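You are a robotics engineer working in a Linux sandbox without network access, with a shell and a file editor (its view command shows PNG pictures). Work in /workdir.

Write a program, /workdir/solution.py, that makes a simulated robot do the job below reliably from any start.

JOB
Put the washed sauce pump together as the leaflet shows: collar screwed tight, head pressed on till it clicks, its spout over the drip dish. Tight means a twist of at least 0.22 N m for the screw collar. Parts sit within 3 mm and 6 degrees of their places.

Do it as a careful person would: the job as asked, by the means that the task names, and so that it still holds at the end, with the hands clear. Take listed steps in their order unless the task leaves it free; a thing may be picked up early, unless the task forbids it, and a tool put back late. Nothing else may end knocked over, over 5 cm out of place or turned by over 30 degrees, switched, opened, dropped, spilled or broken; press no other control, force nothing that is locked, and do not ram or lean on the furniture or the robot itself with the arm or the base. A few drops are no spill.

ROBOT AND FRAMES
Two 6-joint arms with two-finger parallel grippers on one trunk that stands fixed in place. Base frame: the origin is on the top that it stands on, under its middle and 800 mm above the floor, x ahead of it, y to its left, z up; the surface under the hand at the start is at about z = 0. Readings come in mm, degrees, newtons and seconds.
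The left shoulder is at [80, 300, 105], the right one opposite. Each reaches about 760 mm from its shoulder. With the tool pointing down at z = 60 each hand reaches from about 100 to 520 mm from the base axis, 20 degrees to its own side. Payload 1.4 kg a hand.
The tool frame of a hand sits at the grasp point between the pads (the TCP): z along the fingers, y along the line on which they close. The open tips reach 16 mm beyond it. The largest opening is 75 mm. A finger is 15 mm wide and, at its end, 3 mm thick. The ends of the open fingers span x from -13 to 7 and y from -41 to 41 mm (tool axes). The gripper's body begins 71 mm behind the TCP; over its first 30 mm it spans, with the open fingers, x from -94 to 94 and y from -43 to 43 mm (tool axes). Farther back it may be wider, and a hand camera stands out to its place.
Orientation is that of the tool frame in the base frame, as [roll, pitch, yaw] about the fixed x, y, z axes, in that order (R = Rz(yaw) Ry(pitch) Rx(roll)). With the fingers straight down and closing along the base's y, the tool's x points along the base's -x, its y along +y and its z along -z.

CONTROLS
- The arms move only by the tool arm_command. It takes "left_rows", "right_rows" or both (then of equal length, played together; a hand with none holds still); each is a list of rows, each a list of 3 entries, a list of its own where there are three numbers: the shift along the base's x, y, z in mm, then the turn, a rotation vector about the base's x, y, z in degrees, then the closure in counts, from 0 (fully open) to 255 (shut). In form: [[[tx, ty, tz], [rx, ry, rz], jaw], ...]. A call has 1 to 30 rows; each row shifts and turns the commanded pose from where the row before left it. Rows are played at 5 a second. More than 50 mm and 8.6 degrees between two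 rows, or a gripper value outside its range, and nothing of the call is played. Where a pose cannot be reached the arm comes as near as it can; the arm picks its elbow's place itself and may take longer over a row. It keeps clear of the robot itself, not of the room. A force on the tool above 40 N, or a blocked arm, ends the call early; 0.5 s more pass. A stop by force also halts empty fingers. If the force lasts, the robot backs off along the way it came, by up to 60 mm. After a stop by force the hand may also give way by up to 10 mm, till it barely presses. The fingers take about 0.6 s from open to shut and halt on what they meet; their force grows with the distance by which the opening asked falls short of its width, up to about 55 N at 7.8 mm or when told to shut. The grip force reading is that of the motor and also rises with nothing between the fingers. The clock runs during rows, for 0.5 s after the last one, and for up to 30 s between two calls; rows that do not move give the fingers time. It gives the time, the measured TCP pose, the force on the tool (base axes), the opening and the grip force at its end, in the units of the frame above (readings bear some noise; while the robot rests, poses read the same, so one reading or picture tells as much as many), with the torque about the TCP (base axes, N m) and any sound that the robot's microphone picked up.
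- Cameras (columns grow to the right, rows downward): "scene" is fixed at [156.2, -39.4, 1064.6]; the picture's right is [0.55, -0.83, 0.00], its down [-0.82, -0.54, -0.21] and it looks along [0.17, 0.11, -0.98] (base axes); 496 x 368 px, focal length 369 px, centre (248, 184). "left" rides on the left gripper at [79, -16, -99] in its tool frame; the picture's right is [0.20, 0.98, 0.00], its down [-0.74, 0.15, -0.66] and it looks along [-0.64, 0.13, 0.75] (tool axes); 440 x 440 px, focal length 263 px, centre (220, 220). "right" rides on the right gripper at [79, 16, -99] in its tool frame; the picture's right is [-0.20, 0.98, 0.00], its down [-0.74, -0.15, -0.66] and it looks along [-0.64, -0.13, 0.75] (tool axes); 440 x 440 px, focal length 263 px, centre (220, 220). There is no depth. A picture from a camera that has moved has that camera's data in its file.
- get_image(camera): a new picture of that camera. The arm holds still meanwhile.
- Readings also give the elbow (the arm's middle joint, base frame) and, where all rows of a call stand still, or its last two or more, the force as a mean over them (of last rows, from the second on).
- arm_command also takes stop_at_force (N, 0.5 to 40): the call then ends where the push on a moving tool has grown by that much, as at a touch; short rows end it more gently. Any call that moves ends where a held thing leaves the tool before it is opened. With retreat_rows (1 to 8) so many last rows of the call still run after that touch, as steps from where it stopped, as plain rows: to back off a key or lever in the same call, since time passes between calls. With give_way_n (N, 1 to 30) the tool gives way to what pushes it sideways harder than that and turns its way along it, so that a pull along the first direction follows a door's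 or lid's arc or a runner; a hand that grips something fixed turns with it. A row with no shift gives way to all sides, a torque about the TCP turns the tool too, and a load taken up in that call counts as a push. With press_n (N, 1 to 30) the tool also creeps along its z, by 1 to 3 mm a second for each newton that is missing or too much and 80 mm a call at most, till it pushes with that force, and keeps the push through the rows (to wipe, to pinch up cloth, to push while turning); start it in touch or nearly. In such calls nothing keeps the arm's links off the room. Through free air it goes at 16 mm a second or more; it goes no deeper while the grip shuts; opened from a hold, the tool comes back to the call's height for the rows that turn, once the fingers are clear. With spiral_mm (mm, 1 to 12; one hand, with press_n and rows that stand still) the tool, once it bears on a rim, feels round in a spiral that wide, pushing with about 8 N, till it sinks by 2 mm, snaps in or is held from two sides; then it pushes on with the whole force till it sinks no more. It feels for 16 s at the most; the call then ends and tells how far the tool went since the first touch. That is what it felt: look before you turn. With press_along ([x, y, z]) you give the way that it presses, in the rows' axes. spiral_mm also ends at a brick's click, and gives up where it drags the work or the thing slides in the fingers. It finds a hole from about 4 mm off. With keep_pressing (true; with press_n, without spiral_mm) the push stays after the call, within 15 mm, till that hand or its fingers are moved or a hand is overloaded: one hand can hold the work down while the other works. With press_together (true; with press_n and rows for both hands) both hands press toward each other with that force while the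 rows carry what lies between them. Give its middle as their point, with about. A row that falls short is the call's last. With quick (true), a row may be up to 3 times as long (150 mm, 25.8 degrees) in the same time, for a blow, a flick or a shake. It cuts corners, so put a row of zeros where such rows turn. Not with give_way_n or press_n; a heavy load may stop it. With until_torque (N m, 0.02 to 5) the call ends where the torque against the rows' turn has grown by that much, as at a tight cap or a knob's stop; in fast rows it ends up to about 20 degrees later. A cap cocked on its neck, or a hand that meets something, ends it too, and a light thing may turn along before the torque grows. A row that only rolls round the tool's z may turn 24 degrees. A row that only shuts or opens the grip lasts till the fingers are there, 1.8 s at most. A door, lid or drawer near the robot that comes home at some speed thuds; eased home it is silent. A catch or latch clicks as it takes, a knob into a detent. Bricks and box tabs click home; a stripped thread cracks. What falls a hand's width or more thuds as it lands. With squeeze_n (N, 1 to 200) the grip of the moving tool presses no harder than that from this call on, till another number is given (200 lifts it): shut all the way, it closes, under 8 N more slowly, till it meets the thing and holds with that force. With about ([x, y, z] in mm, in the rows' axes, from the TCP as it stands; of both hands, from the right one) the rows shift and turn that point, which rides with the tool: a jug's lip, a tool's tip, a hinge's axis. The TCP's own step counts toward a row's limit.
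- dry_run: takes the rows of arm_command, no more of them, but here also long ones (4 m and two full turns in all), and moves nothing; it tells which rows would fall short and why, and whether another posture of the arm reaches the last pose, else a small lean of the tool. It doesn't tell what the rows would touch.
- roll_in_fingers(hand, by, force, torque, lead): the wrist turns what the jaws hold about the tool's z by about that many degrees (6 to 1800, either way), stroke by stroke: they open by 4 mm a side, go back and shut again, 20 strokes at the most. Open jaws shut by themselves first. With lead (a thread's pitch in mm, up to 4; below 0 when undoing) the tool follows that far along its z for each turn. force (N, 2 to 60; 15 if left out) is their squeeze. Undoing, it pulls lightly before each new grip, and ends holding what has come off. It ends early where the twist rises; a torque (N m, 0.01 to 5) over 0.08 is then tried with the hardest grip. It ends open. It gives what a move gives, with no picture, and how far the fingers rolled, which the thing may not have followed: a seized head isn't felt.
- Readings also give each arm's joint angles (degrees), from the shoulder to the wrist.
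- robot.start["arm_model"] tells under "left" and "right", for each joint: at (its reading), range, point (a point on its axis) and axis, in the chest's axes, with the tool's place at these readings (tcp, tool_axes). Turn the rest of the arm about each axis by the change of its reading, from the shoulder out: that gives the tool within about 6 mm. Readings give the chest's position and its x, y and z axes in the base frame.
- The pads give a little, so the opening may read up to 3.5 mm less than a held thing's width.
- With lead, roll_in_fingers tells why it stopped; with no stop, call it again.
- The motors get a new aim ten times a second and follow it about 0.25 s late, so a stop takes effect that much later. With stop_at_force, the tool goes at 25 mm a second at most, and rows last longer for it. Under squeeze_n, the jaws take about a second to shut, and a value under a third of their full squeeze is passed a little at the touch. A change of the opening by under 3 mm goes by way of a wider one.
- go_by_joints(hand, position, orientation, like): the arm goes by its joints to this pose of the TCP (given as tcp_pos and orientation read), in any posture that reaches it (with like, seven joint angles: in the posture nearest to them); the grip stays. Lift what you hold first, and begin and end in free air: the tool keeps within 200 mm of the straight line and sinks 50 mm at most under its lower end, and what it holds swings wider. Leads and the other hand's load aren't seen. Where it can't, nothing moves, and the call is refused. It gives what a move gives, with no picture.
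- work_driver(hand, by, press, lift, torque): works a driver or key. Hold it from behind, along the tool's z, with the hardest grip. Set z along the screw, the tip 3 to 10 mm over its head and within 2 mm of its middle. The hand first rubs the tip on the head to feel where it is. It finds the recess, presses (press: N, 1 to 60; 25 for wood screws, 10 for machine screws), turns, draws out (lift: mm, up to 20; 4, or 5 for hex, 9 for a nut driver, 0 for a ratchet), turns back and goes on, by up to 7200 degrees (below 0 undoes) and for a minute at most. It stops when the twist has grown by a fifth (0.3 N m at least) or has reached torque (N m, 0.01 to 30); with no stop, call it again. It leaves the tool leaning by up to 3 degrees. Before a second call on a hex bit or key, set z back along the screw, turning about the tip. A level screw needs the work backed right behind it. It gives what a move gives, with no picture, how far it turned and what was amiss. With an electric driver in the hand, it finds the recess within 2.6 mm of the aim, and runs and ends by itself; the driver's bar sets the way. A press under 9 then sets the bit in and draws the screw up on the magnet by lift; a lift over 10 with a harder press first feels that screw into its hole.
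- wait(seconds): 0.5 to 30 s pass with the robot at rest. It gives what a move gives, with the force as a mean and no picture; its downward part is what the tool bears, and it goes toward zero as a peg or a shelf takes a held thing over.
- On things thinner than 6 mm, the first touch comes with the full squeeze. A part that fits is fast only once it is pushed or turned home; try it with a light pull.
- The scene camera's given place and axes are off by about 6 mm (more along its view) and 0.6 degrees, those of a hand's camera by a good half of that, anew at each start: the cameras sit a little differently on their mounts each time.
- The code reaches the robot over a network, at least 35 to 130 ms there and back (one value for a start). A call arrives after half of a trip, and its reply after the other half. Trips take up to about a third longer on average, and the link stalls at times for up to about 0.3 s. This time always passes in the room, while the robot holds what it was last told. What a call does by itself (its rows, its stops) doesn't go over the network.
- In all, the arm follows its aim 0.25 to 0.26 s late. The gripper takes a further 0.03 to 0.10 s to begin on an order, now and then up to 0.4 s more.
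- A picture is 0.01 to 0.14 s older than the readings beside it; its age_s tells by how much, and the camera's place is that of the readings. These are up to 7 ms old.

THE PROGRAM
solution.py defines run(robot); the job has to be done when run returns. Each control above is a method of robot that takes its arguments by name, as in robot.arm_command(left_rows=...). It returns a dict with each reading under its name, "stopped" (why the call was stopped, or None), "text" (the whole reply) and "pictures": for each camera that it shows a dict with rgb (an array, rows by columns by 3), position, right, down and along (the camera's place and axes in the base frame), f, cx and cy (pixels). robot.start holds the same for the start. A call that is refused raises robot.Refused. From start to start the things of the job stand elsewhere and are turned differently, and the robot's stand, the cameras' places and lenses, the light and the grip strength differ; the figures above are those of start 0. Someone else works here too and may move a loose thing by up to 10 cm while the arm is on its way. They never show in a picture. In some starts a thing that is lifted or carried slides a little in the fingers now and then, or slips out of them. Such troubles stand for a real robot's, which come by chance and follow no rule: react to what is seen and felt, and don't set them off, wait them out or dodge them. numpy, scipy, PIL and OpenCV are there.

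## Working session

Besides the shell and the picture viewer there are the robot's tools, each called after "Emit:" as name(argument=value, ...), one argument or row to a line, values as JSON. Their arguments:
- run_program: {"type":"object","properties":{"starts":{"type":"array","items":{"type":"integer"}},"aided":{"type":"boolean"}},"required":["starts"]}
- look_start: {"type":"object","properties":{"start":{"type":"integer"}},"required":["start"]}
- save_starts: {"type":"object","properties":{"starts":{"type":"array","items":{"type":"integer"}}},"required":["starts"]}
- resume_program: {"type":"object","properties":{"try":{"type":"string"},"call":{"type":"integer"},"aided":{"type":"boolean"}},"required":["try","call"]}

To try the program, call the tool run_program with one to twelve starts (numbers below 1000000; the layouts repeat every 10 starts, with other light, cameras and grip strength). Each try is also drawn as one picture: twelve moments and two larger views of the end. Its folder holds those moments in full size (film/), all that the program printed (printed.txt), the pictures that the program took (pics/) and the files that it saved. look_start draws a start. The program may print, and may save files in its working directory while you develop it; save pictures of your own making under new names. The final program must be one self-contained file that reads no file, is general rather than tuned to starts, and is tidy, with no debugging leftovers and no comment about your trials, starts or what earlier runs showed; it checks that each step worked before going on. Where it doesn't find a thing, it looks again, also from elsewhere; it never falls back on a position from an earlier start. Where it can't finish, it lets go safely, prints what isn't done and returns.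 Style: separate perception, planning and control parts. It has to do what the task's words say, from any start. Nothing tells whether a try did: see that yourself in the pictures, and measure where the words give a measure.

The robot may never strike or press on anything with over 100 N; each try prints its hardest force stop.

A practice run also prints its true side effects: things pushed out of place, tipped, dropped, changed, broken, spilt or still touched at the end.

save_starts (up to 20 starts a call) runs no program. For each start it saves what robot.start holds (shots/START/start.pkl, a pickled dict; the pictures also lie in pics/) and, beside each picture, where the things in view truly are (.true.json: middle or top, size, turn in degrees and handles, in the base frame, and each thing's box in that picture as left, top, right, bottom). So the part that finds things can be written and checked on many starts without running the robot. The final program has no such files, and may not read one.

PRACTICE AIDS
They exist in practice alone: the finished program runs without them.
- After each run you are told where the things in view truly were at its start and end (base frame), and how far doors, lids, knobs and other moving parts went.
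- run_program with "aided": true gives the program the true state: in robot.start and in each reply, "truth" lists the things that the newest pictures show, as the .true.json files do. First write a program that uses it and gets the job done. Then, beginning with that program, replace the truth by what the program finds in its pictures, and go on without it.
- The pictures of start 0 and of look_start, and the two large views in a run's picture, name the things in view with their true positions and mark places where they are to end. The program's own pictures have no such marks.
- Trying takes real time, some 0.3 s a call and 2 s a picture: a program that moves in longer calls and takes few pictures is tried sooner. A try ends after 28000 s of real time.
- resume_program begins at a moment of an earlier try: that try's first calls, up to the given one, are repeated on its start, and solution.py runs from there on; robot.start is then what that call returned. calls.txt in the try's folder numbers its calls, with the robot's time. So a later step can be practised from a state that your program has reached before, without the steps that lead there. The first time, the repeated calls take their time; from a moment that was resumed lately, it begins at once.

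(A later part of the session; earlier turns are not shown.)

```bash
cd /workdir/dev; cat src/60_plan.py
```

```text
# =====================================================================================
# Planning: room to move, grasps, views and routes
# =====================================================================================

class NoWay(Trouble):
    """The arm cannot get there."""


@lru_cache(maxsize=None)
def hand_balls(gap):
    """Balls (x, y, z, radius) around the gripper and its camera; all but the fingertips have some slack."""
    finger = [(x, 1.5, 14.5, 1.8) for x in (-10, -2.5, 5)] + [(x, 2.5, 4, 2.5) for x in (-15, -5, 5)] + \
        [(x, 4, -10, 5) for x in (-23, -10, 3)] + [(x, 7, -25, 9) for x in (-33, -16, 0)] + \
        [(x, 11, -45, 14) for x in (-46, -24, -2)]
    balls = [(x, side * (gap / 2 + y), z, r) for x, y, z, r in finger for side in (1, -1)]
    balls += [(x, y, -84, 27) for x in (-72, -40, -6) for y in (-40, 0, 40)]
    balls += [(-44, 0, z, 44) for z in (-125, -166, -200)]
    return np.array(balls + [(82, 14, -104, 24), (82, -14, -104, 24), (45, 0, -112, 24)])


def arm_balls(hand, q, gap):
    """Centres and radii of balls around an arm, for any number of postures."""
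    points, axes, tool = chain(hand, q)
    shoulder, elbow, wrist, hub = (points[..., j, :] for j in range(1, 5))
    bracket = elbow + 55 * unit(np.cross(wrist - elbow, axes[..., 2, :]))
    links = [bracket + t * (wrist - bracket) for t in (0, 0.25, 0.5, 0.75, 1)]
    links += [0.4 * shoulder + 0.6 * elbow, elbow, hub, hub + 70 * axes[..., 4, :]]
    balls = hand_balls(round(gap))
    return np.concatenate([tool(balls[:, :3]), np.stack(links, -2)], -2), np.r_[balls[:, 3], [50] * len(links)]


MOUNTS = Shape().drum(45, 0, 1100, (30, 0)).drum(72, 0, 150, (60, 300)).drum(72, 0, 150, (60, -300))
LEAFLET = Shape().box(400, 620, -100, 330, (200, 0))
LEFT_BORDER = Shape().box(900, 400, -100, 1000, (330, 520)).drum(42, 0, 60, (-50, 255)).box(290, 60, 0, 32, (165, 248))


class Room:
    """All that one arm has to keep clear of, as things stand now or with the other arm parked."""

    def __init__(self, belief, hand, without=(), parked=False):
        self.hand, self.belief = hand, belief
        board = belief.pose("board").p
        self.obstacles = [(MOUNTS, Pose()), (RISER, Pose(board)), (LEFT_BORDER, Pose(board)),
                          (LEAFLET, Pose((board[0] + 215, board[1] - 50, CLOTH_Z), spin(1, rad(15))))]
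        self.obstacles += [(SHAPES[name], belief.pose(name)) for name in belief.things()
                           if name not in without and belief.root(name) != hand]
        self.load = [belief.value[name](SHAPES[name].cloud) for name in belief.things()
                     if name not in without and belief.parent[name] == hand]
        other = other_hand(hand)
        centres, radii = arm_balls(other, PARKED[other] if parked else belief.joints[other], belief.gaps[other])
        self.other = centres[radii > 12], radii[radii > 12] + 15

    def distance(self, points, radii):
        """For each ball, its least distance to anything."""
        least = points[..., 2].copy()
        for shape, pose in self.obstacles:
            local = pose.local(points)
            near = norm(local - shape.middle, axis=-1) - shape.extent - radii < 40
            if near.any():
                least[near] = np.minimum(least[near], shape.distance(local[near]))
        apart = cdist(points.reshape(-1, 3), self.other[0]) - self.other[1]
        return np.minimum(least, apart.min(1).reshape(least.shape)) - radii

    def distances(self, q, gap, floor=-np.inf):
        """How far the balls of the arm and its load stay from everything in these true postures, and above a floor."""
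        points, radii = arm_balls(self.hand, q, gap)
        for cloud in self.load:
            points = np.concatenate([points, forward(self.hand, q)(cloud)], -2)
            radii = np.r_[radii, np.zeros(len(cloud))]
        shoulder, elbow = np.moveaxis(chain(self.hand, q)[0][..., 1:3, None, :], -3, 0)
        out, along = points - shoulder, unit(elbow - shoulder)
        upper_arm = norm(out - along * (out * along).sum(-1, keepdims=True).clip(0, LINKS[1, 2]), axis=-1) - 52
        apart = np.minimum(self.distance(points, radii), np.where(radii < 30, upper_arm - radii, np.inf))
        return np.concatenate([apart, points[..., 2] - radii - floor], -1)

    def clearance(self, q, gap, floor):
        return self.distances(q, gap, floor).min(-1)

    def merit(self, stages, slant=0.3):
        """Rates candidates that each pass through some stages of (tool poses, gap). Unfit ones get -inf.

        The line on which the fingers close may slant by so much.
        """
        postures, margins = zip(*(inverse(self.hand, tool) for tool, _ in stages))
        margin = np.degrees(np.min(margins, 0))
        fit = (margin > 1) & (np.abs(np.array(postures) - postures[0]).max((0, -1)) < rad(50))
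        fit &= (np.abs(stages[0][0].R[..., 2, 1]) <= slant) & (wrist_reach(self.hand, np.array(postures)).min(0) > 55)
        tips, body = np.full(margin.shape, 3.0), np.full(margin.shape, 12.0)
        for q, (_, gap) in zip(postures, stages):
            if fit.any():
                distances = self.distances(q[fit], gap)
                tips[fit] = np.minimum(tips[fit], distances[:, :FINGERTIP_BALLS].min(1))
                body[fit] = np.minimum(body[fit], distances[:, FINGERTIP_BALLS:].min(1))
                fit &= np.minimum(tips, body) > -3
        merit = np.interp(margin, (1, 4, 14), (-3, 1, 3.5)) + np.interp(tips, (-3, 0.5, 3), (-7, 0, 1)) + \
            np.interp(body, (-3, 0.5, 12), (-7, 0, 3))
        return np.where(fit, merit, -np.inf)

    def route(self, goal, gap, floor):
        """Postures (as read) by which the arm gets to `goal` above the loose things, with as much room as there is."""
        error = self.belief.value[self.hand][OFFSET]
        ends = np.array([self.belief.joints[self.hand], goal])
        at_ends, tips = self.distances(ends + error, gap, floor), forward(self.hand, ends).p
        for seed, (room, growth) in enumerate(((20, 0.2), (14, 0.1), (9, 0.04), (5, 0))):
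            def free(q):
                away = cdist(forward(self.hand, q).p, tips) + 100 * cdist(q, ends)
                needed = np.minimum(room, (at_ends - 2 + growth * away[..., None]).min(1))
                return (self.distances(q + error, gap, floor) >= needed).all(1) & (wrist_reach(self.hand, q) > 50)

            path = connect(ends, self.waypoints(ends, seed), free)
            if path:
                return path
        raise NoWay(f"the {self.hand} arm finds no free way")

    def waypoints(self, ends, seed):
        """Postures above and behind both ends, and random ones in between."""
        random, tools = np.random.default_rng(seed), forward(self.hand, ends)
        near = [inverse(self.hand, tools.moved(up * UP - back * tools.axis))[0]
                for up, back in ((30, 0), (60, 0), (100, 0), (20, 40), (60, 60))]
        between = ends[0] + np.outer(random.uniform(-0.2, 1.2, 600).clip(0, 1), ends[1] - ends[0])
        scatter = random.standard_normal((600, 6)) * random.uniform(0.05, 0.5, (600, 1))
        nodes = np.vstack([*near, PARKED[self.hand], between + scatter])
        return nodes[(np.minimum(nodes - JOINT_LOW, JOINT_HIGH - nodes) > rad(3)).all(1)]


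def connect(ends, nodes, free):
    """The cheapest chain of straight, free joint moves from one end to the other; None if there is none."""
    def passable(a, b):
        return free(np.linspace(a, b, 3 + int(np.abs(a - b).max() / rad(1.5)))).all()

    if passable(*ends):
        return [ends[1]]
    nodes = np.vstack([ends, nodes[free(nodes)][:90]])
    cost, checked = cdist(nodes * JOINT_EFFORT, nodes * JOINT_EFFORT) ** 1.2 + 0.15, set()
    for _ in range(300):
        before = dijkstra(cost, indices=1, return_predecessors=True)[1]
        if before[0] < 0:
            break
        path = [0]
        while path[-1] != 1:
            path.append(before[path[-1]])
        for a, b in zip(path, path[1:]):
            if (a, b) not in checked and not passable(nodes[a], nodes[b]):
                cost[a, b] = cost[b, a] = 0
                break
            checked.add((a, b))
        else:
            return list(nodes[path[1:]])
    return None


FINGERTIP_BALLS = 18
TRAVEL_Z, SURVEY_Z = 85.0, 150.0
JOINT_EFFORT = np.array([1, 1, 1, 0.6, 0.6, 0.3])
PARKED = {"left": inverse("left", Pose((275, 305, 385), tool_axes(0, rad(-62))))[0],
          "right": inverse("right", Pose((255, -400, 290), tool_axes(rad(-20), rad(-42))))[0]}


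def other_hand(hand):
    return HANDS[hand == "left"]


@dataclass(frozen=True)
class Grip:
    """A way to hold a part: across `width` at `height` on the z axis of a frame in it, `bite` beyond the TCP.

    The pads lay the part's axes named in `squares` parallel to them; `across` limits the headings by their cosine.
    """
    width: float
    height: float
    bite: float
    bonus: float = 0.0
    squares: tuple = (2,)
    across: tuple = (0.0, 1.0)
    pad_x: float = -3.0
    frame: Pose = Pose()

    @property
    def point(self):
        return self.frame(self.height * UP)

    @property
    def opening(self):
        return min(self.width + 22, FULL_OPENING)


@dataclass(frozen=True)
class Part:
    """Where a part belongs on its base. It first meets something `entry` above that seat and is let go `drop` above."""
    base: str
    seat: tuple
    entry: float
    drop: float
    symmetry: int
    grips: tuple
    over_stem: bool = False


ROUND = 36
PARTS = {
    "dish": Part("stand", (*POCKET_AT, 7.5), 7, 0, 2,
                 (Grip(68.7, 19.5, 7, 1, (1, 2), (0, 0.01)), Grip(68.7, 19.5, 10, 0, (1, 2), (0, 0.01)),
                  Grip(48.5, 19.5, 7, 1, (0, 2), (0.999, 1)))),
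    "lid": Part("stand", (*PAN_AT, 90), 10, 0, 2, (Grip(38.8, 23, 8, 1), Grip(38.8, 24, 10))),
    "barrel": Part("lid", (0, 0, -56), 85, 14, ROUND, (Grip(37.3, 86.5, 6, 1, ()), Grip(27.3, 68, 6))),
    "ball": Part("barrel", (0, 0, 4), 84, 85, ROUND,
                 (Grip(14, 7, 11, 1, (), pad_x=-1), Grip(14, 7, 12, 0, (), pad_x=1))),
    "spring": Part("barrel", (0, 0, 20), 68, 53, ROUND, (Grip(18.4, 31, 6, 1), Grip(18.4, 32, 10))),
    "piston": Part("barrel", (0, 0, 60), 28, 0, ROUND, (Grip(10, 62, 4, 1), Grip(10, 62, 11))),
    "collar": Part("lid", (0, 0, 26), 39, 0, ROUND, (Grip(52.3, 12, 6, 1), Grip(52.3, 12, 9)), True),
    "head": Part("stand", (*PAN_AT, 152), 13, 0, 1, (Grip(39, 27.5, 4, 1, ()),), True),
}
PASSING_GRIPS = {"dish": (Grip(68.7, 9, 7, 0, (1, 2), (0, 0.01)), Grip(48.5, 9, 7, 1, (0, 2), (0.999, 1))),
                 "collar": (Grip(52.3, 8, 6),),
                 "head": tuple(Grip(9.7, 44, bite, 13 - bite, (1,), frame=Pose(20.3 * UP, spin(0, np.pi / 2)))
                               for bite in (12, 13))}
COLLAR_TIGHT_Z, HEAD_CATCH, HEAD_DEPTH = 17.5, 6.0, 16.5
HEADINGS = rad(np.arange(ROUND) * 360 / ROUND)
LEANS = rad([-165, -150, -130, -115, -100, -90, -80, -70, -60, -50, -43, -36, -30, -24, -17, -10, 0, 10, 20, 35, 45, 55,
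             65, 80, 95, 110, 120, 130, 150, 165, 180])
HOVER, CLEAR, STAND_OFF, BACK_OFF, LIFT = 7.0, 19.0, 55.0, 35.0, 45.0


def seat_error(belief, name):
    """How a part lies against its seat: its shift, its tilt, and its turn from the nearest way that fits."""
    part = PARTS[name]
    pose = (belief.pose(part.base) @ Pose(part.seat)).inv() @ belief.pose(name)
    turn = 0.0 if part.symmetry == ROUND else wrap(pose.yaw, 2 * np.pi / part.symmetry)
    return pose.p, np.arccos(min(pose.axis[2], 1)), turn


def plan_straightening(belief):
    """The swing about the piston's foot that has the spout face the dish and sets the piston upright.

    It goes only so far that the head, which may have clicked on aslant, stays about level.
    """
    lid, head = belief.pose("lid"), belief.pose("head")
    foot = lid(np.add(PARTS["barrel"].seat, PARTS["piston"].seat))
    upright = swing(unit(head.p - foot), lid.axis)
    slant = log(swing(lid.axis, upright @ head.axis))
    levelling = exp(-max(norm(slant) - rad(3), 0) * unit(slant))
    return Pose(foot, exp(-seat_error(belief, "head")[2] * lid.axis) @ levelling @ upright) @ Pose(-foot)


@dataclass
class Grasp:
    merit: float = -np.inf
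    hand: str = None
    grip: Grip = None
    tool: Pose = None


def grasp_poses(grip):
    """Tool poses in the part's frame, by lean and heading."""
    R = tool_axes(HEADINGS[None], LEANS[:, None])
    return grip.frame @ Pose(grip.height * UP - R @ (grip.pad_x, 0, grip.bite), R)


@lru_cache(maxsize=None)
def grasp_merits(name, grip):
    """Rates the grasps on the part alone: only the pads may touch it, and a spout should be out of the way."""
    tools, balls = grasp_poses(grip), hand_balls(round(grip.width + 3))
    fit = (SHAPES[name].distance(tools(balls[:, :3])) - balls[:, 3]).min(-1) > -0.5
    fit &= (grip.across[0] <= np.abs(np.cos(HEADINGS))) & (np.abs(np.cos(HEADINGS)) <= grip.across[1])
    merits = np.where(fit, grip.bonus - np.minimum(4 * (LEANS[:, None] - rad(-10)) ** 2, 3), -np.inf)
    if name == "head":
        shut, *coming = (gripper_shape(round(gap)).distance(backed(tools, away).inv()(SPOUT)).min(-1) for gap, away in
                         ((grip.width + 3, 0), (grip.opening, 0), (grip.opening, 12), (grip.opening, 25)))
        merits = np.where((shut > 1.5) & (np.min(coming, 0) > 5.5), merits - np.interp(shut, (2, 6), (1.5, 0)), -np.inf)
        eyes = tools(MOUNT["left"].p * (1, 0, 1))
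        merits -= 3 * (np.abs(np.arctan2(eyes[..., 0], -eyes[..., 1])) < rad(27)) * (grip in PARTS[name].grips)
    return merits


def backed(tool, distance):
    return tool.moved(-distance * tool.axis)


def sunk(point):
    """How much lower than on the cloth a part lies that is gripped at this point."""
    return max(CLOTH_Z + 5 - point[2], 0)


def pick_merits(room, pose, grip):
    """Rates the grasps on a part that lies at `pose`, by lean and heading."""
    tools, lower = pose @ grasp_poses(grip), sunk(pose(grip.point))
    stages = [(backed(tools, d), grip.opening) for d in (0, 15, 35, STAND_OFF + lower)]
    stages += [(tools.moved(h * UP), grip.width) for h in (LIFT / 2, LIFT + lower)]
    return room.merit(stages) - 30 * tools.R[..., 2, 1] ** 2


def place_merits(room, grip, tools, axis, entry, drop):
    """Rates tool poses that have the part on its seat."""
    last = tools.moved(drop * axis)
    stages = [(tools.moved(h * axis), grip.width) for h in (drop, (drop + entry) / 2, entry + CLEAR)]
    return room.merit(stages + [(backed(last, d), grip.opening) for d in (0, 15, BACK_OFF)])


def seat_merits(room, name, grip):
    """Rates the grasps by how well they let the part be put on its seat."""
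    part = PARTS[name]
    seat = room.belief.pose(part.base) @ Pose(part.seat)
    merits = place_merits(room, grip, seat @ grasp_poses(grip), seat.axis, part.entry, part.drop)
    return np.max([np.roll(merits, shift, 1) for shift in range(0, ROUND, ROUND // part.symmetry)], 0)


def best_grasp(name, merits):
    """The best grasp on a part, given ratings of the room that the arm has, by (hand, grip)."""
    merits = {(hand, grip): merit + grasp_merits(name, grip) for (hand, grip), merit in merits.items()}
    hand, grip = max(merits, key=lambda key: merits[key].max())
    choice = np.unravel_index(merits[hand, grip].argmax(), merits[hand, grip].shape)
    return Grasp(merits[hand, grip][choice], hand, grip, grasp_poses(grip)[choice])


def surface_under(belief, points):
    """The height of the board or the cloth under each set of points; NaN across an edge."""
    board = belief.pose("board")
    beyond = np.abs(board.local(points)[..., :2]).max(-1) - BOARD_SIZE / 2
    on_cloth = (beyond > 2) & (points[..., 0] > board.p[0] - 125) & (np.abs(points[..., 1] - board.p[1]) < 300)
    return np.select([(beyond < -2).all(-1), on_cloth.all(-1)], [BOARD_Z, CLOTH_Z], np.nan)


def footprint(cloud):
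    """Points round and all over the ground that a thing covers."""
    hull = ConvexHull(cloud[:, :2])
    rim = cloud[hull.vertices, :2]
    rim = np.vstack([np.linspace(a, b, 1 + int(norm(b - a) / 12), endpoint=False)
                     for a, b in zip(rim, np.roll(rim, 1, 0))])
    grid = np.mgrid[-96:97:12, -96:97:12].reshape(2, -1).T
    inside = (grid @ hull.equations[:, :2].T + hull.equations[:, 2]).max(1) < -4
    return np.pad(np.vstack([rim, grid[inside]]), ((0, 0), (0, 1)))


def free_spots(belief, name, attitude, count):
    """Some well-spread places between the arms to set the part down, each with the turns that fit there."""
    room, board, spots = Room(belief, "left", [name], parked=True), belief.pose("board").p, []
    cloud = Pose(np.zeros((ROUND, 3)), spin(2, HEADINGS))(footprint(attitude(SHAPES[name].cloud)))
    sizes = np.zeros(cloud.shape[1])
    for x in np.arange(-110, 170, 15):
        for y in np.arange(-250, 130, 15):
            points = cloud + (board[0] + x, board[1] + y, 0)
            heights = surface_under(belief, points)
            if np.isfinite(heights).any():
                z = np.nanmax(heights)
                low, middle, high = (room.distance(points + (BOARD_Z + h) * UP, sizes).min(1) for h in (6, 18, 40))
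                clear = (heights == z) & (low > 5.5) & (middle > 12) & (high > 15)
                if clear.any():
                    spot = standing(board[0] + x, board[1] + y, z)
                    spots.append((norm(spot.p[:2] - (330, 20)) - 2 * clear.sum() - 3 * high[clear].mean(), spot, clear))
    chosen = []
    for _, spot, clear in sorted(spots, key=lambda entry: entry[0]):
        if all(norm(spot.p - other.p) > 35 for other, _ in chosen):
            chosen.append((spot, clear))
    return chosen[:count]


def stopovers(belief, name, overturned):
    """Poses in which the part may be set down, each with the turns about its own axis that fit."""
    found = free_spots(belief, name, Pose(), 14)
    if overturned and name in FALLEN:
        for spot, clear in free_spots(belief, name, FALLEN[name][0], 4):
            found += [(spot @ Pose(R=spin(2, heading)) @ FALLEN[name][0], np.ones(ROUND, bool))
                      for heading in HEADINGS[::3][clear[::3]]]
    return found


def fresh_pick_merits(rooms, name, grips, failed):
    """Rates the grasps on a loose part by (hand, grip), lower where they are like ones that failed."""
    picking = {(hand, grip): pick_merits(room, room.belief.pose(name), grip)
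               for hand, room in rooms.items() for grip in grips}
    for grasp in failed:
        shun(picking, grasp, (0.5, 2.5))
    return picking


def shun(merits, grasp, penalties):
    """Lowers the ratings of a hand's grasps: by the first penalty if unlike the given one, up to the second."""
    for hand, grip in merits:
        likeness = (grasp_poses(grip).R * grasp.tool.R).sum((-1, -2))
        merits[hand, grip] -= (hand == grasp.hand) * np.interp(likeness, (2.3, 3), penalties)


def plan_transfer(belief, name, failed):
    """A grasp that takes the part to its seat, or to the other hand, or to a spot (also returned) on the way."""
    rooms = {hand: Room(belief, hand, [name], parked=True) for hand in HANDS}
    picking = fresh_pick_merits(rooms, name, PARTS[name].grips, failed)
    ways = list(picking)
    seating = {way: seat_merits(rooms[way[0]], name, way[1]) for way in ways}
    best = best_grasp(name, {way: picking[way] + seating[way] for way in ways})
    if best.merit > 8:
        return best, None
    overturned = belief.pose(name).axis[2] < 0.7
    if overturned and name in PASSING_GRIPS:
        with suppress(NoWay):
            return plan_passing(belief, name, fresh_pick_merits(rooms, name, PASSING_GRIPS[name], failed)), None
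    merit, goal = best.merit + 3, None
    for spot, clear in stopovers(belief, name, overturned):
        there = {way: pick_merits(rooms[way[0]], spot, way[1]) for way in ways}
        for turn in np.flatnonzero(clear):
            first, second = (best_grasp(name, {way: other[way] + np.roll(there[way], -turn, 1) for way in ways})
                             for other in (picking, seating))
            both = min(first.merit + 3, second.merit) + 0.1 * (first.merit + second.merit - 26)
            if both > merit:
                merit, best, goal = both, first, spot @ Pose(R=spin(2, HEADINGS[turn]))
    if not np.isfinite(best.merit):
        raise Trouble(f"neither hand can take the {name} to its place")
    return best, goal


def hands_apart(tools, gap, other_tool, other_gap):
    """For each tool pose, how far that hand stays from another one."""
    balls, others = hand_balls(round(gap)), hand_balls(round(other_gap))
    centres = tools(balls[:, :3])
    apart = (cdist(centres.reshape(-1, 3), other_tool(others[:, :3])) - others[:, 3]).min(1)
    return (apart.reshape(centres.shape[:-1]) - balls[:, 3]).min(-1)


def plan_meeting(belief, name, held):
    """A pose in the air where the other hand can take over a part that is held by this grasp, and how it does."""
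    taker, random = other_hand(held.hand), np.random.default_rng(0)
    rooms = {hand: Room(belief, hand, [name], parked=True) for hand in HANDS}
    places = Pose(random.uniform((240, -130, 150), (420, 170, 280), (12000, 3)),
                  Rotation.from_quat(random.standard_normal((12000, 4))).as_matrix())
    leaving = [(backed(held.tool, d), held.grip.width + 24) for d in (0, 15, BACK_OFF)]
    giving = rooms[held.hand].merit([(places @ tool, gap) for tool, gap in leaving], 1) - places.p[:, 2] / 80
    places, giving = places[giving > 3], giving[giving > 3]
    taking = {}
    for grip in PARTS[name].grips:
        tools = grasp_poses(grip)
        apart = np.min([hands_apart(backed(tools, d), grip.opening, held.tool, held.grip.width) for d in (0, 20, 45)] +
                       [hands_apart(tools, grip.width, *stage) for stage in leaving], 0)
        onward = np.maximum(seat_merits(rooms[taker], name, grip), np.where(np.abs(LEANS) < rad(37), -4, -20)[:, None])
        taking[taker, grip] = np.where(apart > 3, onward + np.interp(apart, (3, 20), (0, 5)), -np.inf)
    own, sizes = arm_balls(held.hand, inverse(held.hand, places @ held.tool)[0], held.grip.width)
    best = (-np.inf,)
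    for _ in range(25 if len(giving) else 0):
        grasp = best_grasp(name, taking)
        shun(taking, grasp, (0, 1.5))
        tools = places @ grasp.tool
        merits = rooms[taker].merit([(backed(tools, d), grasp.grip.opening) for d in (0, STAND_OFF)], 1)
        other, radii = arm_balls(taker, inverse(taker, tools)[0], grasp.grip.opening)
        links = norm(own[:, sizes > 40, None] - other[:, None, radii > 40], axis=-1).min((1, 2))
        merits += giving + grasp.merit + np.interp(links, (110, 170), (-20, 0))
        best = max(best, (merits.max(), places[merits.argmax()], grasp), key=lambda entry: entry[0])
    if best[0] < 0:
        raise NoWay(f"the hands cannot pass the {name} between them")
    return best[1:]


def plan_passing(belief, name, picking):
    """A grasp on an overturned part from which the other hand can take it over the right way up."""
    for _ in range(8):
        grasp = best_grasp(name, picking)
        shun(picking, grasp, (0.5, 4))
        if np.isfinite(grasp.merit):
            with suppress(NoWay):
                plan_meeting(belief, name, grasp)
                return grasp
    raise NoWay(f"the {name} cannot be turned over")


def plan_rest(belief, name, hand, grip):
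    """A free spot on which a hand can set down the part that it holds."""
    room, best = Room(belief, hand, [name], parked=True), (-np.inf, None)
    for spot, clear in stopovers(belief, name, True):
        poses = spot @ Pose(np.zeros((clear.sum(), 3)), spin(2, HEADINGS[clear]))
        merits = place_merits(room, grip, poses @ belief.value[name].inv(), UP, 6, 0) + 6 * spot.axis[2]
        best = max(best, (merits.max(), poses[merits.argmax()]), key=lambda entry: entry[0])
    if best[1] is None:
        raise NoWay(f"there is no room to set the {name} down")
    return best[1]


def plan_strokes(belief, grip):
    """Hand, lean and the first and last heading (in the lid's frame) of the longest stroke round the collar."""
    tools = belief.pose("lid") @ Pose(belief.value["collar"].p) @ grasp_poses(grip)
    best = (0,)
    for hand in HANDS:
        merits = Room(belief, hand, ["collar"], parked=True).merit(
            [(tools, FULL_OPENING), (tools.moved(-4 * UP), FULL_OPENING), (backed(tools, BACK_OFF), FULL_OPENING)])
        q = inverse(hand, tools)[0]
        for least in (3, 0, -4):
            fit = (merits > least) & (np.abs(q - np.roll(q, 1, 1)).max(-1) < rad(25))
            for i, j in np.argwhere(fit):
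                steps = np.roll(fit[i], -j)[:15].cumprod().sum() - 1
                if steps > 2:
                    best = max(best, (20 + 2 * least + steps - 6 * abs(LEANS[i]), hand, LEANS[i],
                                      HEADINGS[j] + HEADINGS[steps], HEADINGS[j]))
    if len(best) == 1:
        raise Trouble("neither hand can turn the collar")
    return best[1:]


def view_poses(hand, targets, distances, random):
    """Random tool poses whose camera has the targets in the free part of its picture."""
    count = len(targets)
    R = tool_axes(random.uniform(-np.pi, np.pi, count), random.uniform(rad(-60), rad(50), count)) @ \
        spin(0, random.normal(0, 0.2, count))
    sight = unit(np.c_[random.uniform(-0.3, 0.3, count), random.uniform(-0.5, -0.25, count), np.ones(count)])
    away = -(R @ MOUNT[hand].R @ sight[..., None])[..., 0]
    tools = Pose(targets + distances[:, None] * away - R @ MOUNT[hand].p, R)
    q, margin = inverse(hand, tools)
    fit = (margin > rad(7)) & (wrist_reach(hand, q) > 70)
    return tools[fit], q[fit], away[fit], distances[fit]


def plan_view(belief, hand, name, target, prefer, keep_off=()):
    """Readings at which the hand's camera sees a thing at `target`. `prefer` rates the directions to look from."""
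    random, count, room = np.random.default_rng(2), 30000, Room(belief, hand)
    screens = [(shape, at) for shape, at, _ in belief.blockers(hand, name)
               if shape.distance(at.local(target)) > 3 and norm(at.p - belief.pose(hand).p) > 1]
    tools, q, away, distance = view_poses(hand, np.tile(target, (count, 1)), random.uniform(130, 400, count), random)
    merit = prefer(away) - distance / 100 - 0.3 * norm((q - belief.joints[hand]) * JOINT_EFFORT, axis=1)
    eyes = target + distance[:, None] * away
    for batch in np.array_split(np.argsort(-merit), 1 + len(merit) // 300):
        for i in batch[room.clearance(q[batch], FULL_OPENING, TRAVEL_Z) > 22]:
            points, radii = arm_balls(hand, q[i], FULL_OPENING)
            if all((cdist(points, centres) - radii[:, None] - sizes).min() > 35 for centres, sizes in keep_off) and \
                    not any(shape.hides(at.local(target[None]), at.local(eyes[i]), 1.0)[0] for shape, at in screens):
                return belief.readings_for(hand, tools[i])
    raise NoWay(f"the {hand} camera has no view of that")


def plan_survey(belief, hands, cells, count, floor, distances, seed):
    """Postures, as (hand, readings), from which the cameras together see the cells best."""
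    random, views = np.random.default_rng(seed), []
    screens = [(shape, at) for shape, at, _ in belief.blockers("scene") if shape in (SHAPES["stand"], RISER)]
    for hand in hands:
        tools, q, _, _ = view_poses(hand, random.choice(cells, 9000), random.uniform(*distances, 9000), random)
        for i in np.flatnonzero(Room(belief, hand, parked=True).clearance(q[:900], FULL_OPENING, floor) > 25):
            camera = tools[i] @ MOUNT[hand]
            local, rays = camera.local(cells), camera.p - cells
            x, y = local[:, :2].T / np.maximum(local[:, 2], 1)
            free = (np.abs(x) < 0.78) & (y > -0.78) & ((y < -0.2) | ((np.abs(x) < 0.2) & (y < 0.35)))
            for shape, pose in screens:
                free &= ~shape.hides(pose.local(cells), pose.local(camera.p), 0)
            nearness = np.exp(-(norm(rays, axis=1) / (1.25 * distances[1])) ** 2)
            views.append((hand, q[i], free * np.maximum(unit(rays)[:, 2], 0) ** 1.5 * nearness))
    need, chosen = np.ones(len(cells)), []
    for _ in range(count if views else 0):
        hand, q, quality = max(views, key=lambda view: view[2] @ need)
        need = need * (1 - quality) ** 2.5
        chosen.append((hand, q))
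        views = [view for view in views if view[0] != hand or np.abs(view[1] - q).max() > rad(25)] or views
    return chosen
```

```bash
cd /workdir/dev; cat src/10_base.py src/20_shapes.py
```

```text
"""Puts the sauce pump together: dish, lid, barrel, ball, spring, piston, collar, head.

Lengths are in mm and angles in radians, unless a name or a comment says degrees.
"""
import copy
from contextlib import suppress
from dataclasses import dataclass
from functools import cached_property, lru_cache

import cv2
import numpy as np
from scipy.interpolate import interp1d
from scipy.sparse.csgraph import dijkstra
from scipy.spatial import ConvexHull
from scipy.spatial.distance import cdist
from scipy.spatial.transform import Rotation

cv2.setNumThreads(1)
rad, norm = np.radians, np.linalg.norm
UP = np.array([0.0, 0.0, 1.0])
HANDS = ("left", "right")


class Trouble(Exception):
    """A step did not work out."""


# =====================================================================================
# Geometry
# =====================================================================================

def spin(axis, angle):
    """Rotation matrices about the x (0), y (1) or z (2) axis."""
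    angle = np.asarray(angle, float)
    i, j = (axis + 1) % 3, (axis + 2) % 3
    R = np.zeros(angle.shape + (3, 3))
    R[..., axis, axis] = 1
    R[..., i, i] = R[..., j, j] = np.cos(angle)
    R[..., j, i] = np.sin(angle)
    R[..., i, j] = -R[..., j, i]
    return R


def exp(vector):
    return Rotation.from_rotvec(vector).as_matrix()


def log(R):
    return Rotation.from_matrix(R).as_rotvec()


def unit(v):
    return v / np.maximum(norm(v, axis=-1, keepdims=True), 1e-9)


def skew(v):
    return np.array([[0, -v[2], v[1]], [v[2], 0, -v[0]], [-v[1], v[0], 0]])


def wrap(angle, period=2 * np.pi):
    return (angle + period / 2) % period - period / 2


def swing(a, b):
    """The shortest rotation that takes direction a to direction b."""
    axis = np.cross(a, b)
    return exp(unit(axis) * np.arctan2(norm(axis), a @ b))


class Pose:
    """A rigid motion, or an array of them."""

    def __init__(self, p=(0, 0, 0), R=np.eye(3)):
        self.p, self.R = np.asarray(p, float), np.asarray(R, float)

    def __matmul__(self, other):
        return Pose(self.p + (self.R @ other.p[..., None])[..., 0], self.R @ other.R)

    def __getitem__(self, i):
        return Pose(self.p[i], self.R[i])

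    def __call__(self, points):
        points = np.asarray(points, float)
        return points @ np.swapaxes(self.R, -1, -2) + (self.p[..., None, :] if points.ndim > 1 else self.p)

    def local(self, points):
        return (points - self.p) @ self.R

    def inv(self):
        back = np.swapaxes(self.R, -1, -2)
        return Pose(-(back @ self.p[..., None])[..., 0], back)

    def moved(self, shift):
        return Pose(self.p + shift, self.R)

    def nudged(self, twist):
        return Pose(self.p + twist[:3], exp(twist[3:]) @ self.R)

    def twist_from(self, other):
        return np.r_[self.p - other.p, log(self.R @ other.R.T)]

    @property
    def axis(self):
        return self.R[..., 2]

    @property
    def yaw(self):
        return np.arctan2(self.R[1, 0], self.R[0, 0])


def standing(x, y, z, yaw=0.0):
    return Pose((x, y, z), spin(2, yaw))


def carry_twist(arm):
    """Turns a twist about one point into the same twist about a point `arm` away."""
    A = np.eye(6)
    A[:3, 3:] = -skew(arm)
    return A


def spread(shift, turn_degrees):
    """Covariance of a pose, from standard deviations along and about the axes."""
    return np.diag(np.r_[np.ones(3) * shift, np.ones(3) * rad(turn_degrees)] ** 2)


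# =====================================================================================
# The arms: joints count from an upright upper arm, right-handed about z, y, y, y, z, x
# =====================================================================================

ARM_BASE = {"left": np.array([60.0, 300, 105]), "right": np.array([60.0, -300, 105])}
JOINT_AXES = (2, 1, 1, 1, 2, 0)
LINKS = np.array([[20, 0, 0], [0, 0, 264], [245, 0, 60], [74, 0, 0], [0, 0, 0], [166.25, 0, -44]])
JOINT_LOW = rad([-148, -88, -66, -88, -88, -118])
JOINT_HIGH = rad([148, 118, 85, 88, 88, 118])
FULL_OPENING = 75.0


def camera_mount(hand):
    side = 1 if hand == "left" else -1
    right, along = unit(np.array([[0.203 * side, 0.979, 0], [-0.642, 0.133 * side, 0.755]]))
    down = unit(np.cross(along, right))
    return Pose((79, -16 * side, -99), np.c_[np.cross(down, along), down, along])


MOUNT = {hand: camera_mount(hand) for hand in HANDS}


def chain(hand, q, links=LINKS):
    """The joints' points and axes, and the pose of the tool."""
    q = np.asarray(q)
    p, R = np.broadcast_to(ARM_BASE[hand], q.shape[:-1] + (3,)), np.eye(3)
    points, axes = [], []
    for j, axis in enumerate(JOINT_AXES):
        R = R @ spin(axis, q[..., j])
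        points.append(p)
        axes.append(R[..., axis])
        p = p + R @ links[j]
    return np.stack(points, -2), np.stack(axes, -2), Pose(p, R @ spin(1, np.pi / 2))


def forward(hand, q):
    return chain(hand, q)[2]


def inverse(hand, tool):
    """Joint angles for tool poses, and their room to the nearest limit (below 0: out of reach)."""
    wrist = tool.p - tool.R @ np.array([-LINKS[5, 2], 0, LINKS[5, 0]]) - ARM_BASE[hand]
    turn = np.arctan2(wrist[..., 1], wrist[..., 0])
    M = spin(2, -turn) @ tool.R @ spin(1, -np.pi / 2)
    pitch = np.arctan2(-M[..., 2, 0], M[..., 0, 0])
    out = np.hypot(wrist[..., 0], wrist[..., 1]) - LINKS[0, 0] - LINKS[3, 0] * np.cos(pitch)
    up = wrist[..., 2] + LINKS[3, 0] * np.sin(pitch)
    upper, fore = LINKS[1, 2], norm(LINKS[2])
    bend = np.arccos(np.clip((out ** 2 + up ** 2 - upper ** 2 - fore ** 2) / (2 * upper * fore), -1, 1))
    shoulder = np.arctan2(out, up) - np.arctan2(fore * np.sin(bend), upper + fore * np.cos(bend))
    elbow = bend - np.arctan2(LINKS[2, 0], LINKS[2, 2])
    q = np.stack([turn, shoulder, elbow, pitch - shoulder - elbow, np.arcsin(np.clip(M[..., 1, 0], -1, 1)),
                  np.arctan2(-M[..., 1, 2], M[..., 1, 1])], -1)
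    return q, np.minimum(q - JOINT_LOW, JOINT_HIGH - q).min(-1)


def wrist_reach(hand, q):
    """How far the wrist stands out from the arm's upright axis. Near 0, a small move may swing the whole arm."""
    wrist = chain(hand, q)[0][..., 4, :] - ARM_BASE[hand]
    return wrist[..., 0] * np.cos(q[..., 0]) + wrist[..., 1] * np.sin(q[..., 0])


def gravity_torques(points, axes, tool):
    """What the arm's own weight asks of each joint, in N m."""
    centres = np.array([(points[1] + points[2]) / 2, (points[2] + points[3]) / 2, (points[3] + points[4]) / 2,
                        points[4], points[4] + 75 * tool.axis])
    weights = np.array([14.4, 9.6, 4.6, 3.9, 6.9])
    moments = [weights[max(j - 1, 0):] @ (centres[max(j - 1, 0):] - points[j]) for j in range(6)]
    return (np.cross(moments, -UP) * axes).sum(1) / 1000


def tool_axes(heading, lean):
    """Fingers down, the camera behind them as seen along `heading`; a lean below 0 lowers the camera."""
    return spin(2, heading) @ spin(1, np.pi + np.asarray(lean))


def read_joints(reply, hand):
    """Joint angles from the tool's pose, which is read more finely than they are."""
    R = Rotation.from_euler("xyz", reply[hand + "_orientation"], degrees=True).as_matrix()
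    return inverse(hand, Pose(reply[hand + "_tcp_pos"], R))[0]


# =====================================================================================
# Models of the things: edges that show in pictures, and solids that hide and collide
# =====================================================================================

class Block:
    """The convex solid around some corners."""

    def __init__(self, corners):
        planes = np.unique(ConvexHull(corners).equations.round(6), axis=0)
        self.normals, self.offsets = planes[:, :3], planes[:, 3]
        self.cloud = np.array(corners, float)
        if len(corners) <= 16:
            self.cloud = np.unique((self.cloud[:, None] + self.cloud).reshape(-1, 3) / 2, axis=0)

    def distance(self, points):
        return (points @ self.normals.T + self.offsets).max(-1)

    def crossing(self, points, rays, margin):
        """Where rays from the points enter and leave the solid, in ray lengths."""
        rate = rays @ self.normals.T
        rate = np.where(np.abs(rate) < 1e-9, 1e-9, rate)
        t = (margin - points @ self.normals.T - self.offsets) / rate
        return np.where(rate < 0, t, -np.inf).max(-1), np.where(rate > 0, t, np.inf).min(-1)


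class Drum:
    """An upright cylinder."""

    def __init__(self, radius, low, high, at):
        self.radius, self.low, self.high, self.at = radius, low, high, np.asarray(at, float)
        rim = radius * spin(2, rad(np.arange(0, 360, 30)))[:, :, 0] + (*at, 0)
        self.cloud = np.vstack([rim + z * UP for z in np.linspace(low, high, 2 + int((high - low) / 30))])

    def distance(self, points):
        side = norm(points[..., :2] - self.at, axis=-1) - self.radius
        end = np.maximum(self.low - points[..., 2], points[..., 2] - self.high)
        return np.where((side > 0) & (end > 0), np.hypot(side, end), np.maximum(side, end))

    def crossing(self, points, rays, margin):
        rays = np.where(np.abs(rays) < 1e-9, 1e-9, rays)
        out = points[:, :2] - self.at
        a, b = (rays[:, :2] ** 2).sum(1), (out * rays[:, :2]).sum(1)
        root = np.sqrt(np.maximum(b * b - a * ((out ** 2).sum(1) - (self.radius + margin) ** 2), 0))
        ends = (np.array([[self.low - margin], [self.high + margin]]) - points[:, 2]) / rays[:, 2]
        return np.maximum((-b - root) / a, ends.min(0)), np.minimum((root - b) / a, ends.max(0))


class Shape:
    """A thing in its own frame, whose origin is the middle of its underside.

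    An edge is its points, its directions, and whether the picture is brighter to its left.
    """

    def __init__(self):
        self.edges, self.tubes, self.bulges, self.wires, self.solids = [], [], [], [], []

    def line(self, a, b, step=3.0, bright_left=False):
        a, b = np.array(a, float), np.array(b, float)
        count = max(2, round(norm(b - a) / step))
        self.edges.append((a + np.outer((np.arange(count) + 0.5) / count, b - a), np.tile(unit(b - a), (count, 1)),
                           bright_left))
        return self

    def rectangle(self, width, depth, z, at=(0, 0), trim=0.0, step=4.0, bright=None):
        """`bright` may name the side, "inside" or "outside", that is the brighter."""
        corners = [np.array([at[0] + x * width / 2, at[1] + y * depth / 2, z])
                   for x, y in ((1, 1), (-1, 1), (-1, -1), (1, -1))][::-1 if bright == "outside" else 1]
        for a, b in zip(corners, corners[1:] + corners[:1]):
            self.line(a + trim * unit(b - a), b - trim * unit(b - a), step, bright is not None)
        return self

    def ring(self, radius, z, at=(0, 0)):
        turns = spin(2, np.linspace(0, 2 * np.pi, int(np.clip(2.4 * radius, 16, 48)), endpoint=False))
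        self.edges.append((radius * turns[:, :, 0] + (*at, z), turns[:, :, 1], False))
        return self

    def tube(self, a, b, radius, bright=False):
        self.tubes.append((np.array(a, float), np.array(b, float), radius, bright))
        return self

    def wire(self, path, radius):
        self.wires.append((path, unit(np.gradient(path, axis=0)), radius))
        return self

    def bulge(self, *profile, core=(0, 0)):
        """A convex body whose skin lies, by (radius, height) pairs, round an axis or a rectangular core."""
        ring = spin(2, rad(np.arange(5, 360, 10)))[:, :, 0]
        self.bulges.append(np.vstack([radius * ring + np.sign(ring) * (*core, 0) + z * UP for radius, z in profile]))
        if not any(core):
            self.solids.append(Block(np.vstack([0.97 * radius * ring[::3] + z * UP for radius, z in profile])))
        return self

    def box(self, width, depth, low, high, at=(0, 0), chamfer=0.0):
        self.solids.append(Block([(at[0] + x * (width / 2 - cut), at[1] + y * (depth / 2 - chamfer + cut), z)
                                  for x in (1, -1) for y in (1, -1) for z in (low, high) for cut in {0, chamfer}]))
        return self

    def drum(self, radius, low, high, at=(0, 0)):
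        self.solids.append(Drum(radius, low, high, at))
        return self

    def column(self, radius, low, high):
        return self.drum(radius, low, high).tube(low * UP, high * UP, radius)

    def pipe(self, a, b, radius):
        across = 0.65 * radius * np.array([(1, 1, 0), (1, -1, 0), (-1, 1, 0), (-1, -1, 0)])
        across = across @ swing(UP, unit(np.subtract(b, a))).T
        self.solids.append(Block(np.vstack([a + across, b + across])))
        return self.tube(a, b, radius)

    def outline(self, eye):
        """Points on the edges as seen from `eye`, their directions, their edges, and which are bright to the left."""
        edges = [(points, along, bright and unit(eye - points[0])[2] > 0.5) for points, along, bright in self.edges]
        for a, b, radius, bright in self.tubes:
            along, count = unit(b - a), max(2, int(norm(b - a) / 2.5))
            out = eye - a - along * ((eye - a) @ along)
            near, middle = radius / norm(out), a + np.outer((np.arange(count) + 0.5) / count, b - a)
            for s in (1, -1) * int(near < 1):
                side = near * unit(out) + s * np.sqrt(1 - near ** 2) * np.cross(along, unit(out))
                edges.append((middle + radius * side, np.tile(s * along, (count, 1)), bright))
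        for path, along, radius in self.wires:
            apart = np.abs(np.subtract.outer(range(len(path)), range(len(path)))) > 2
            for s in (1, -1):
                points = path + s * radius * unit(np.cross(along, eye - path))
                crossed = cdist(unit(points - eye), unit(path - eye)) * norm(eye - path.mean(0)) < 2 * radius
                clear = ~(crossed & apart).any(1)
                edges.append((points[clear], along[clear], False))
        for skin in self.bulges:
            view = (skin - eye) @ swing(UP, unit(skin.mean(0) - eye))
            rim = ConvexHull(view[:, :2] / view[:, 2:]).vertices
            rim = np.r_[rim, rim[0]]
            way = np.cumsum(norm(np.diff(view[rim, :2], axis=0, prepend=view[rim[:1], :2]), axis=1))
            points = interp1d(way, skin[rim], axis=0)(np.linspace(0, way[-1], int(12 + way[-1] / 3), endpoint=False))
            edges.append((points, unit(np.roll(points, -1, 0) - np.roll(points, 1, 0)), False))
        points, tangents, bright = zip(*edges)
        owner = np.repeat(np.arange(len(edges)), list(map(len, points)))
        return np.vstack(points), np.vstack(tangents), owner, np.array(bright)[owner]

    def hides(self, points, eye, margin):
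        hidden = np.zeros(len(points), bool)
        for solid in self.solids:
            enter, leave = solid.crossing(points, eye - points, margin)
            hidden |= (leave > np.maximum(enter, 0)) & (enter < 1)
        return hidden

    def distance(self, points):
        return np.min([solid.distance(points) for solid in self.solids], 0)

    @cached_property
    def cloud(self):
        return np.vstack([solid.cloud for solid in self.solids])

    @cached_property
    def middle(self):
        return (self.cloud.min(0) + self.cloud.max(0)) / 2

    @cached_property
    def extent(self):
        return norm(self.cloud - self.middle, axis=1).max()


CLOTH_Z, BOARD_Z, BOARD_SIZE, HEAD_PEG = 48.0, 54.0, 250.0, (-98, -22, 16)
PAN_AT, PAN_TOP, POCKET_AT, PLATE_TOP = (0, 32.0), 100.0, (0, -52.4), 14.5
LABEL = np.array([(-40.2, -14, 42.3), (40.2, -14, 42.3), (40.2, -14, 80), (-40.2, -14, 80)])
LID_PLATE, NECK_TOP = 12.7, 29.0
BARREL_LENGTH, FLANGE, STEM_TOP, HEAD_MOUTH = 88.0, 3.0, 74.5, 4.8
COLLAR_TOP, COLLAR_HOLE, COLLAR_MOUTH = 19.6, 5.7, 19.9
SPOUT = np.vstack([np.linspace((0, -22, 21), (0, -68, 20), 10), np.linspace((0, -72, 17), (0, -83, 5), 4)])


def plate_shape():
    shape = Shape().box(BOARD_SIZE, BOARD_SIZE, 0, 6)
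    return shape.rectangle(BOARD_SIZE, BOARD_SIZE, 6, step=7).rectangle(BOARD_SIZE, BOARD_SIZE, 0, step=9)


def board_shape():
    shape = plate_shape()
    shape.rectangle(41, 41, 36, (92, 85)).ring(14.2, 36, (92, 85)).box(41, 41, 6, 36, (92, 85))
    shape.drum(5.5, 6, 14, (35, -25)).drum(8.5, 6, 8, (92, -25)).box(8, 30, 6, 28, (-48, -22))
    return shape.drum(11, 6, 19, HEAD_PEG[:2]).drum(4, 19, 31, HEAD_PEG[:2])


def stand_shape():
    shape = Shape().rectangle(111.7, 92, PAN_TOP, PAN_AT, 4, bright="inside")
    shape.rectangle(103.9, 84.2, PAN_TOP, PAN_AT, 2, bright="outside")
    shape.box(111.7, 92, 0, PAN_TOP, PAN_AT, 4).box(124, 167, 0, PLATE_TOP)
    shape.rectangle(124, 167, PLATE_TOP, trim=8, step=6).rectangle(72, 50, PLATE_TOP, POCKET_AT, 3)
    for a, b in zip(LABEL, np.roll(LABEL, 1, 0)):
        shape.line(a, b)
    for x in (-51.85, 51.85):
        for y in (PAN_AT[1] - 42, PAN_AT[1] + 42):
            shape.tube((x, y, PLATE_TOP), (x, y, PAN_TOP), 4)
    return shape


def coil_shape(phase):
    """The spring's wire, which shows from near by."""
    windings = np.linspace(0, 7, 170)
    heights = np.interp(windings, (0, 0.8, 6.2, 7), (0.6, 1.1, 38.9, 39.4))
    return Shape().wire(8.4 * spin(2, phase + 2 * np.pi * windings)[:, :, 0] + np.outer(heights, UP), 0.8)


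def dish_shape():
    shape = Shape().box(67.6, 47.8, 2, 19, chamfer=5.5)
    shape.bulge((4.6, 0), (7.7, 3.3), (8, 20), (7.7, 20.7), (7, 21), core=(26.2, 16.4))
    for s in (1, -1):
        shape.tube((-26, 23.3 * s, 20), (26, 23.3 * s, 20), 0.85, bright=True)
        shape.tube((33.2 * s, -16, 20), (33.2 * s, 16, 20), 0.85, bright=True)
    return shape


BOARD_PLATE = plate_shape()
SHAPES = {
    "board": board_shape(),
    "stand": stand_shape(),
    "dish": dish_shape(),
    "lid": Shape().rectangle(116, 96, LID_PLATE).box(116, 96, LID_PLATE - 3, LID_PLATE).box(102, 82, 0, LID_PLATE)
    .ring(19.4, NECK_TOP).ring(13.8, NECK_TOP).column(19.4, LID_PLATE, NECK_TOP),
    "barrel": Shape().ring(18.65, BARREL_LENGTH).ring(10.15, BARREL_LENGTH)
    .drum(18.65, BARREL_LENGTH - FLANGE, BARREL_LENGTH).drum(12, 0, 8).column(13.65, 8, BARREL_LENGTH - FLANGE),
    "ball": Shape().bulge(*[(7.05 * np.cos(a), 7 + 7.05 * np.sin(a)) for a in rad(np.arange(-80, 90, 20))]),
    "spring": Shape().ring(9.3, 39).ring(9.3, 1).column(9.3, 0, 39),
    "piston": Shape().bulge((4.85, 13), (4.85, STEM_TOP - 1.2), (4.1, STEM_TOP))
    .column(9.5, 0, 13).ring(9.5, 13).ring(9.5, 0),
    "collar": Shape().ring(26.15, COLLAR_TOP).ring(COLLAR_HOLE, COLLAR_TOP).ring(26.15, 0).ring(COLLAR_MOUTH, 0)
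    .column(26.15, 0, COLLAR_TOP),
    "head": Shape().bulge((13.4, 16.7), (17.9, 21.6), (19.5, 28.5), (17.9, 30.1), (11.6, 32.4), (3, 33))
    .column(13.4, HEAD_MOUTH, 16.7).ring(13.4, HEAD_MOUTH)
    .pipe((0, -17, 21), (0, -66.4, 19.7), 4.7).pipe((0, -72.5, 16.8), (0, -83.4, 4.9), 4.7),
}

CLOSE_UPS = {"spring": [coil_shape(phase) for phase in rad(np.arange(0, 360, 30))]}
RISER_EDGE = -134.0
RISER = Shape().box(700, 1600, -CLOTH_Z, 0, (RISER_EDGE - 6 + 350, 0))


def resting_on(name, *downs):
    """Poses of a part on the ground with one of these directions of its own down, and its middle over the origin."""
    turns = [swing(unit(np.array(down, float)), -UP) for down in downs]
    return [Pose(-np.r_[(R @ SHAPES[name].middle)[:2], (SHAPES[name].cloud @ R[2]).min()], R) for R in turns]


FALLEN = {name: resting_on(name, *downs) for name, downs in {
    "dish": [(0, 0.001, 1)], "barrel": [(1, 0, -0.06)], "spring": [(1, 0, 0)], "piston": [(1, 0, 0.07)],
    "collar": [(0, 0.001, 1), (1, 0, 0)],
    "head": [(0, -0.16, 1), (1, -0.11, -0.25), (-1, -0.11, -0.25), (1, -0.26, 0.28), (-1, -0.26, 0.28)]}.items()}


def finger_outline(gap):
    """The edges of both fingers, in the tool's frame."""
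    corners = np.array([(-53, 1.7, -42), (-10.4, 0, 13.7), (7.3, 0, 18.6), (6.3, 2.9, 14.6), (7.3, 6.7, -11.5),
                        (8.4, 23.5, -55)]) + (0, gap / 2, 0)
    shape = Shape()
    for side in (1, -1):
        ends = corners[0 if gap > 40 else 2:] * (1, side, 1)
        for a, b in zip(ends, ends[1:]):
            shape.line(a + 0.15 * (b - a), a + 0.85 * (b - a), 2.0)
    return shape


@lru_cache(maxsize=None)
def gripper_shape(gap):
    """The bulk of the gripper and its camera, in the tool's frame."""
    shape = Shape().box(110, gap + 50, -100, -56, (-40, 0)).drum(36, -210, -100, (-44, 0))
    levels = [(18, 5, 7.3, 1), (14, -10.4, 7.3, 3), (-11.5, -30, 7.5, 6.7), (-56, -63, 8.4, 23.5)]
    for side in (1, -1):
        for piece in (levels[:3], levels[2:]):
            shape.solids.append(Block([(x, side * (gap / 2 + y), z) for z, far, near, thick in piece
                                       for x in (far, near) for y in (0, thick)]))
    return shape
```

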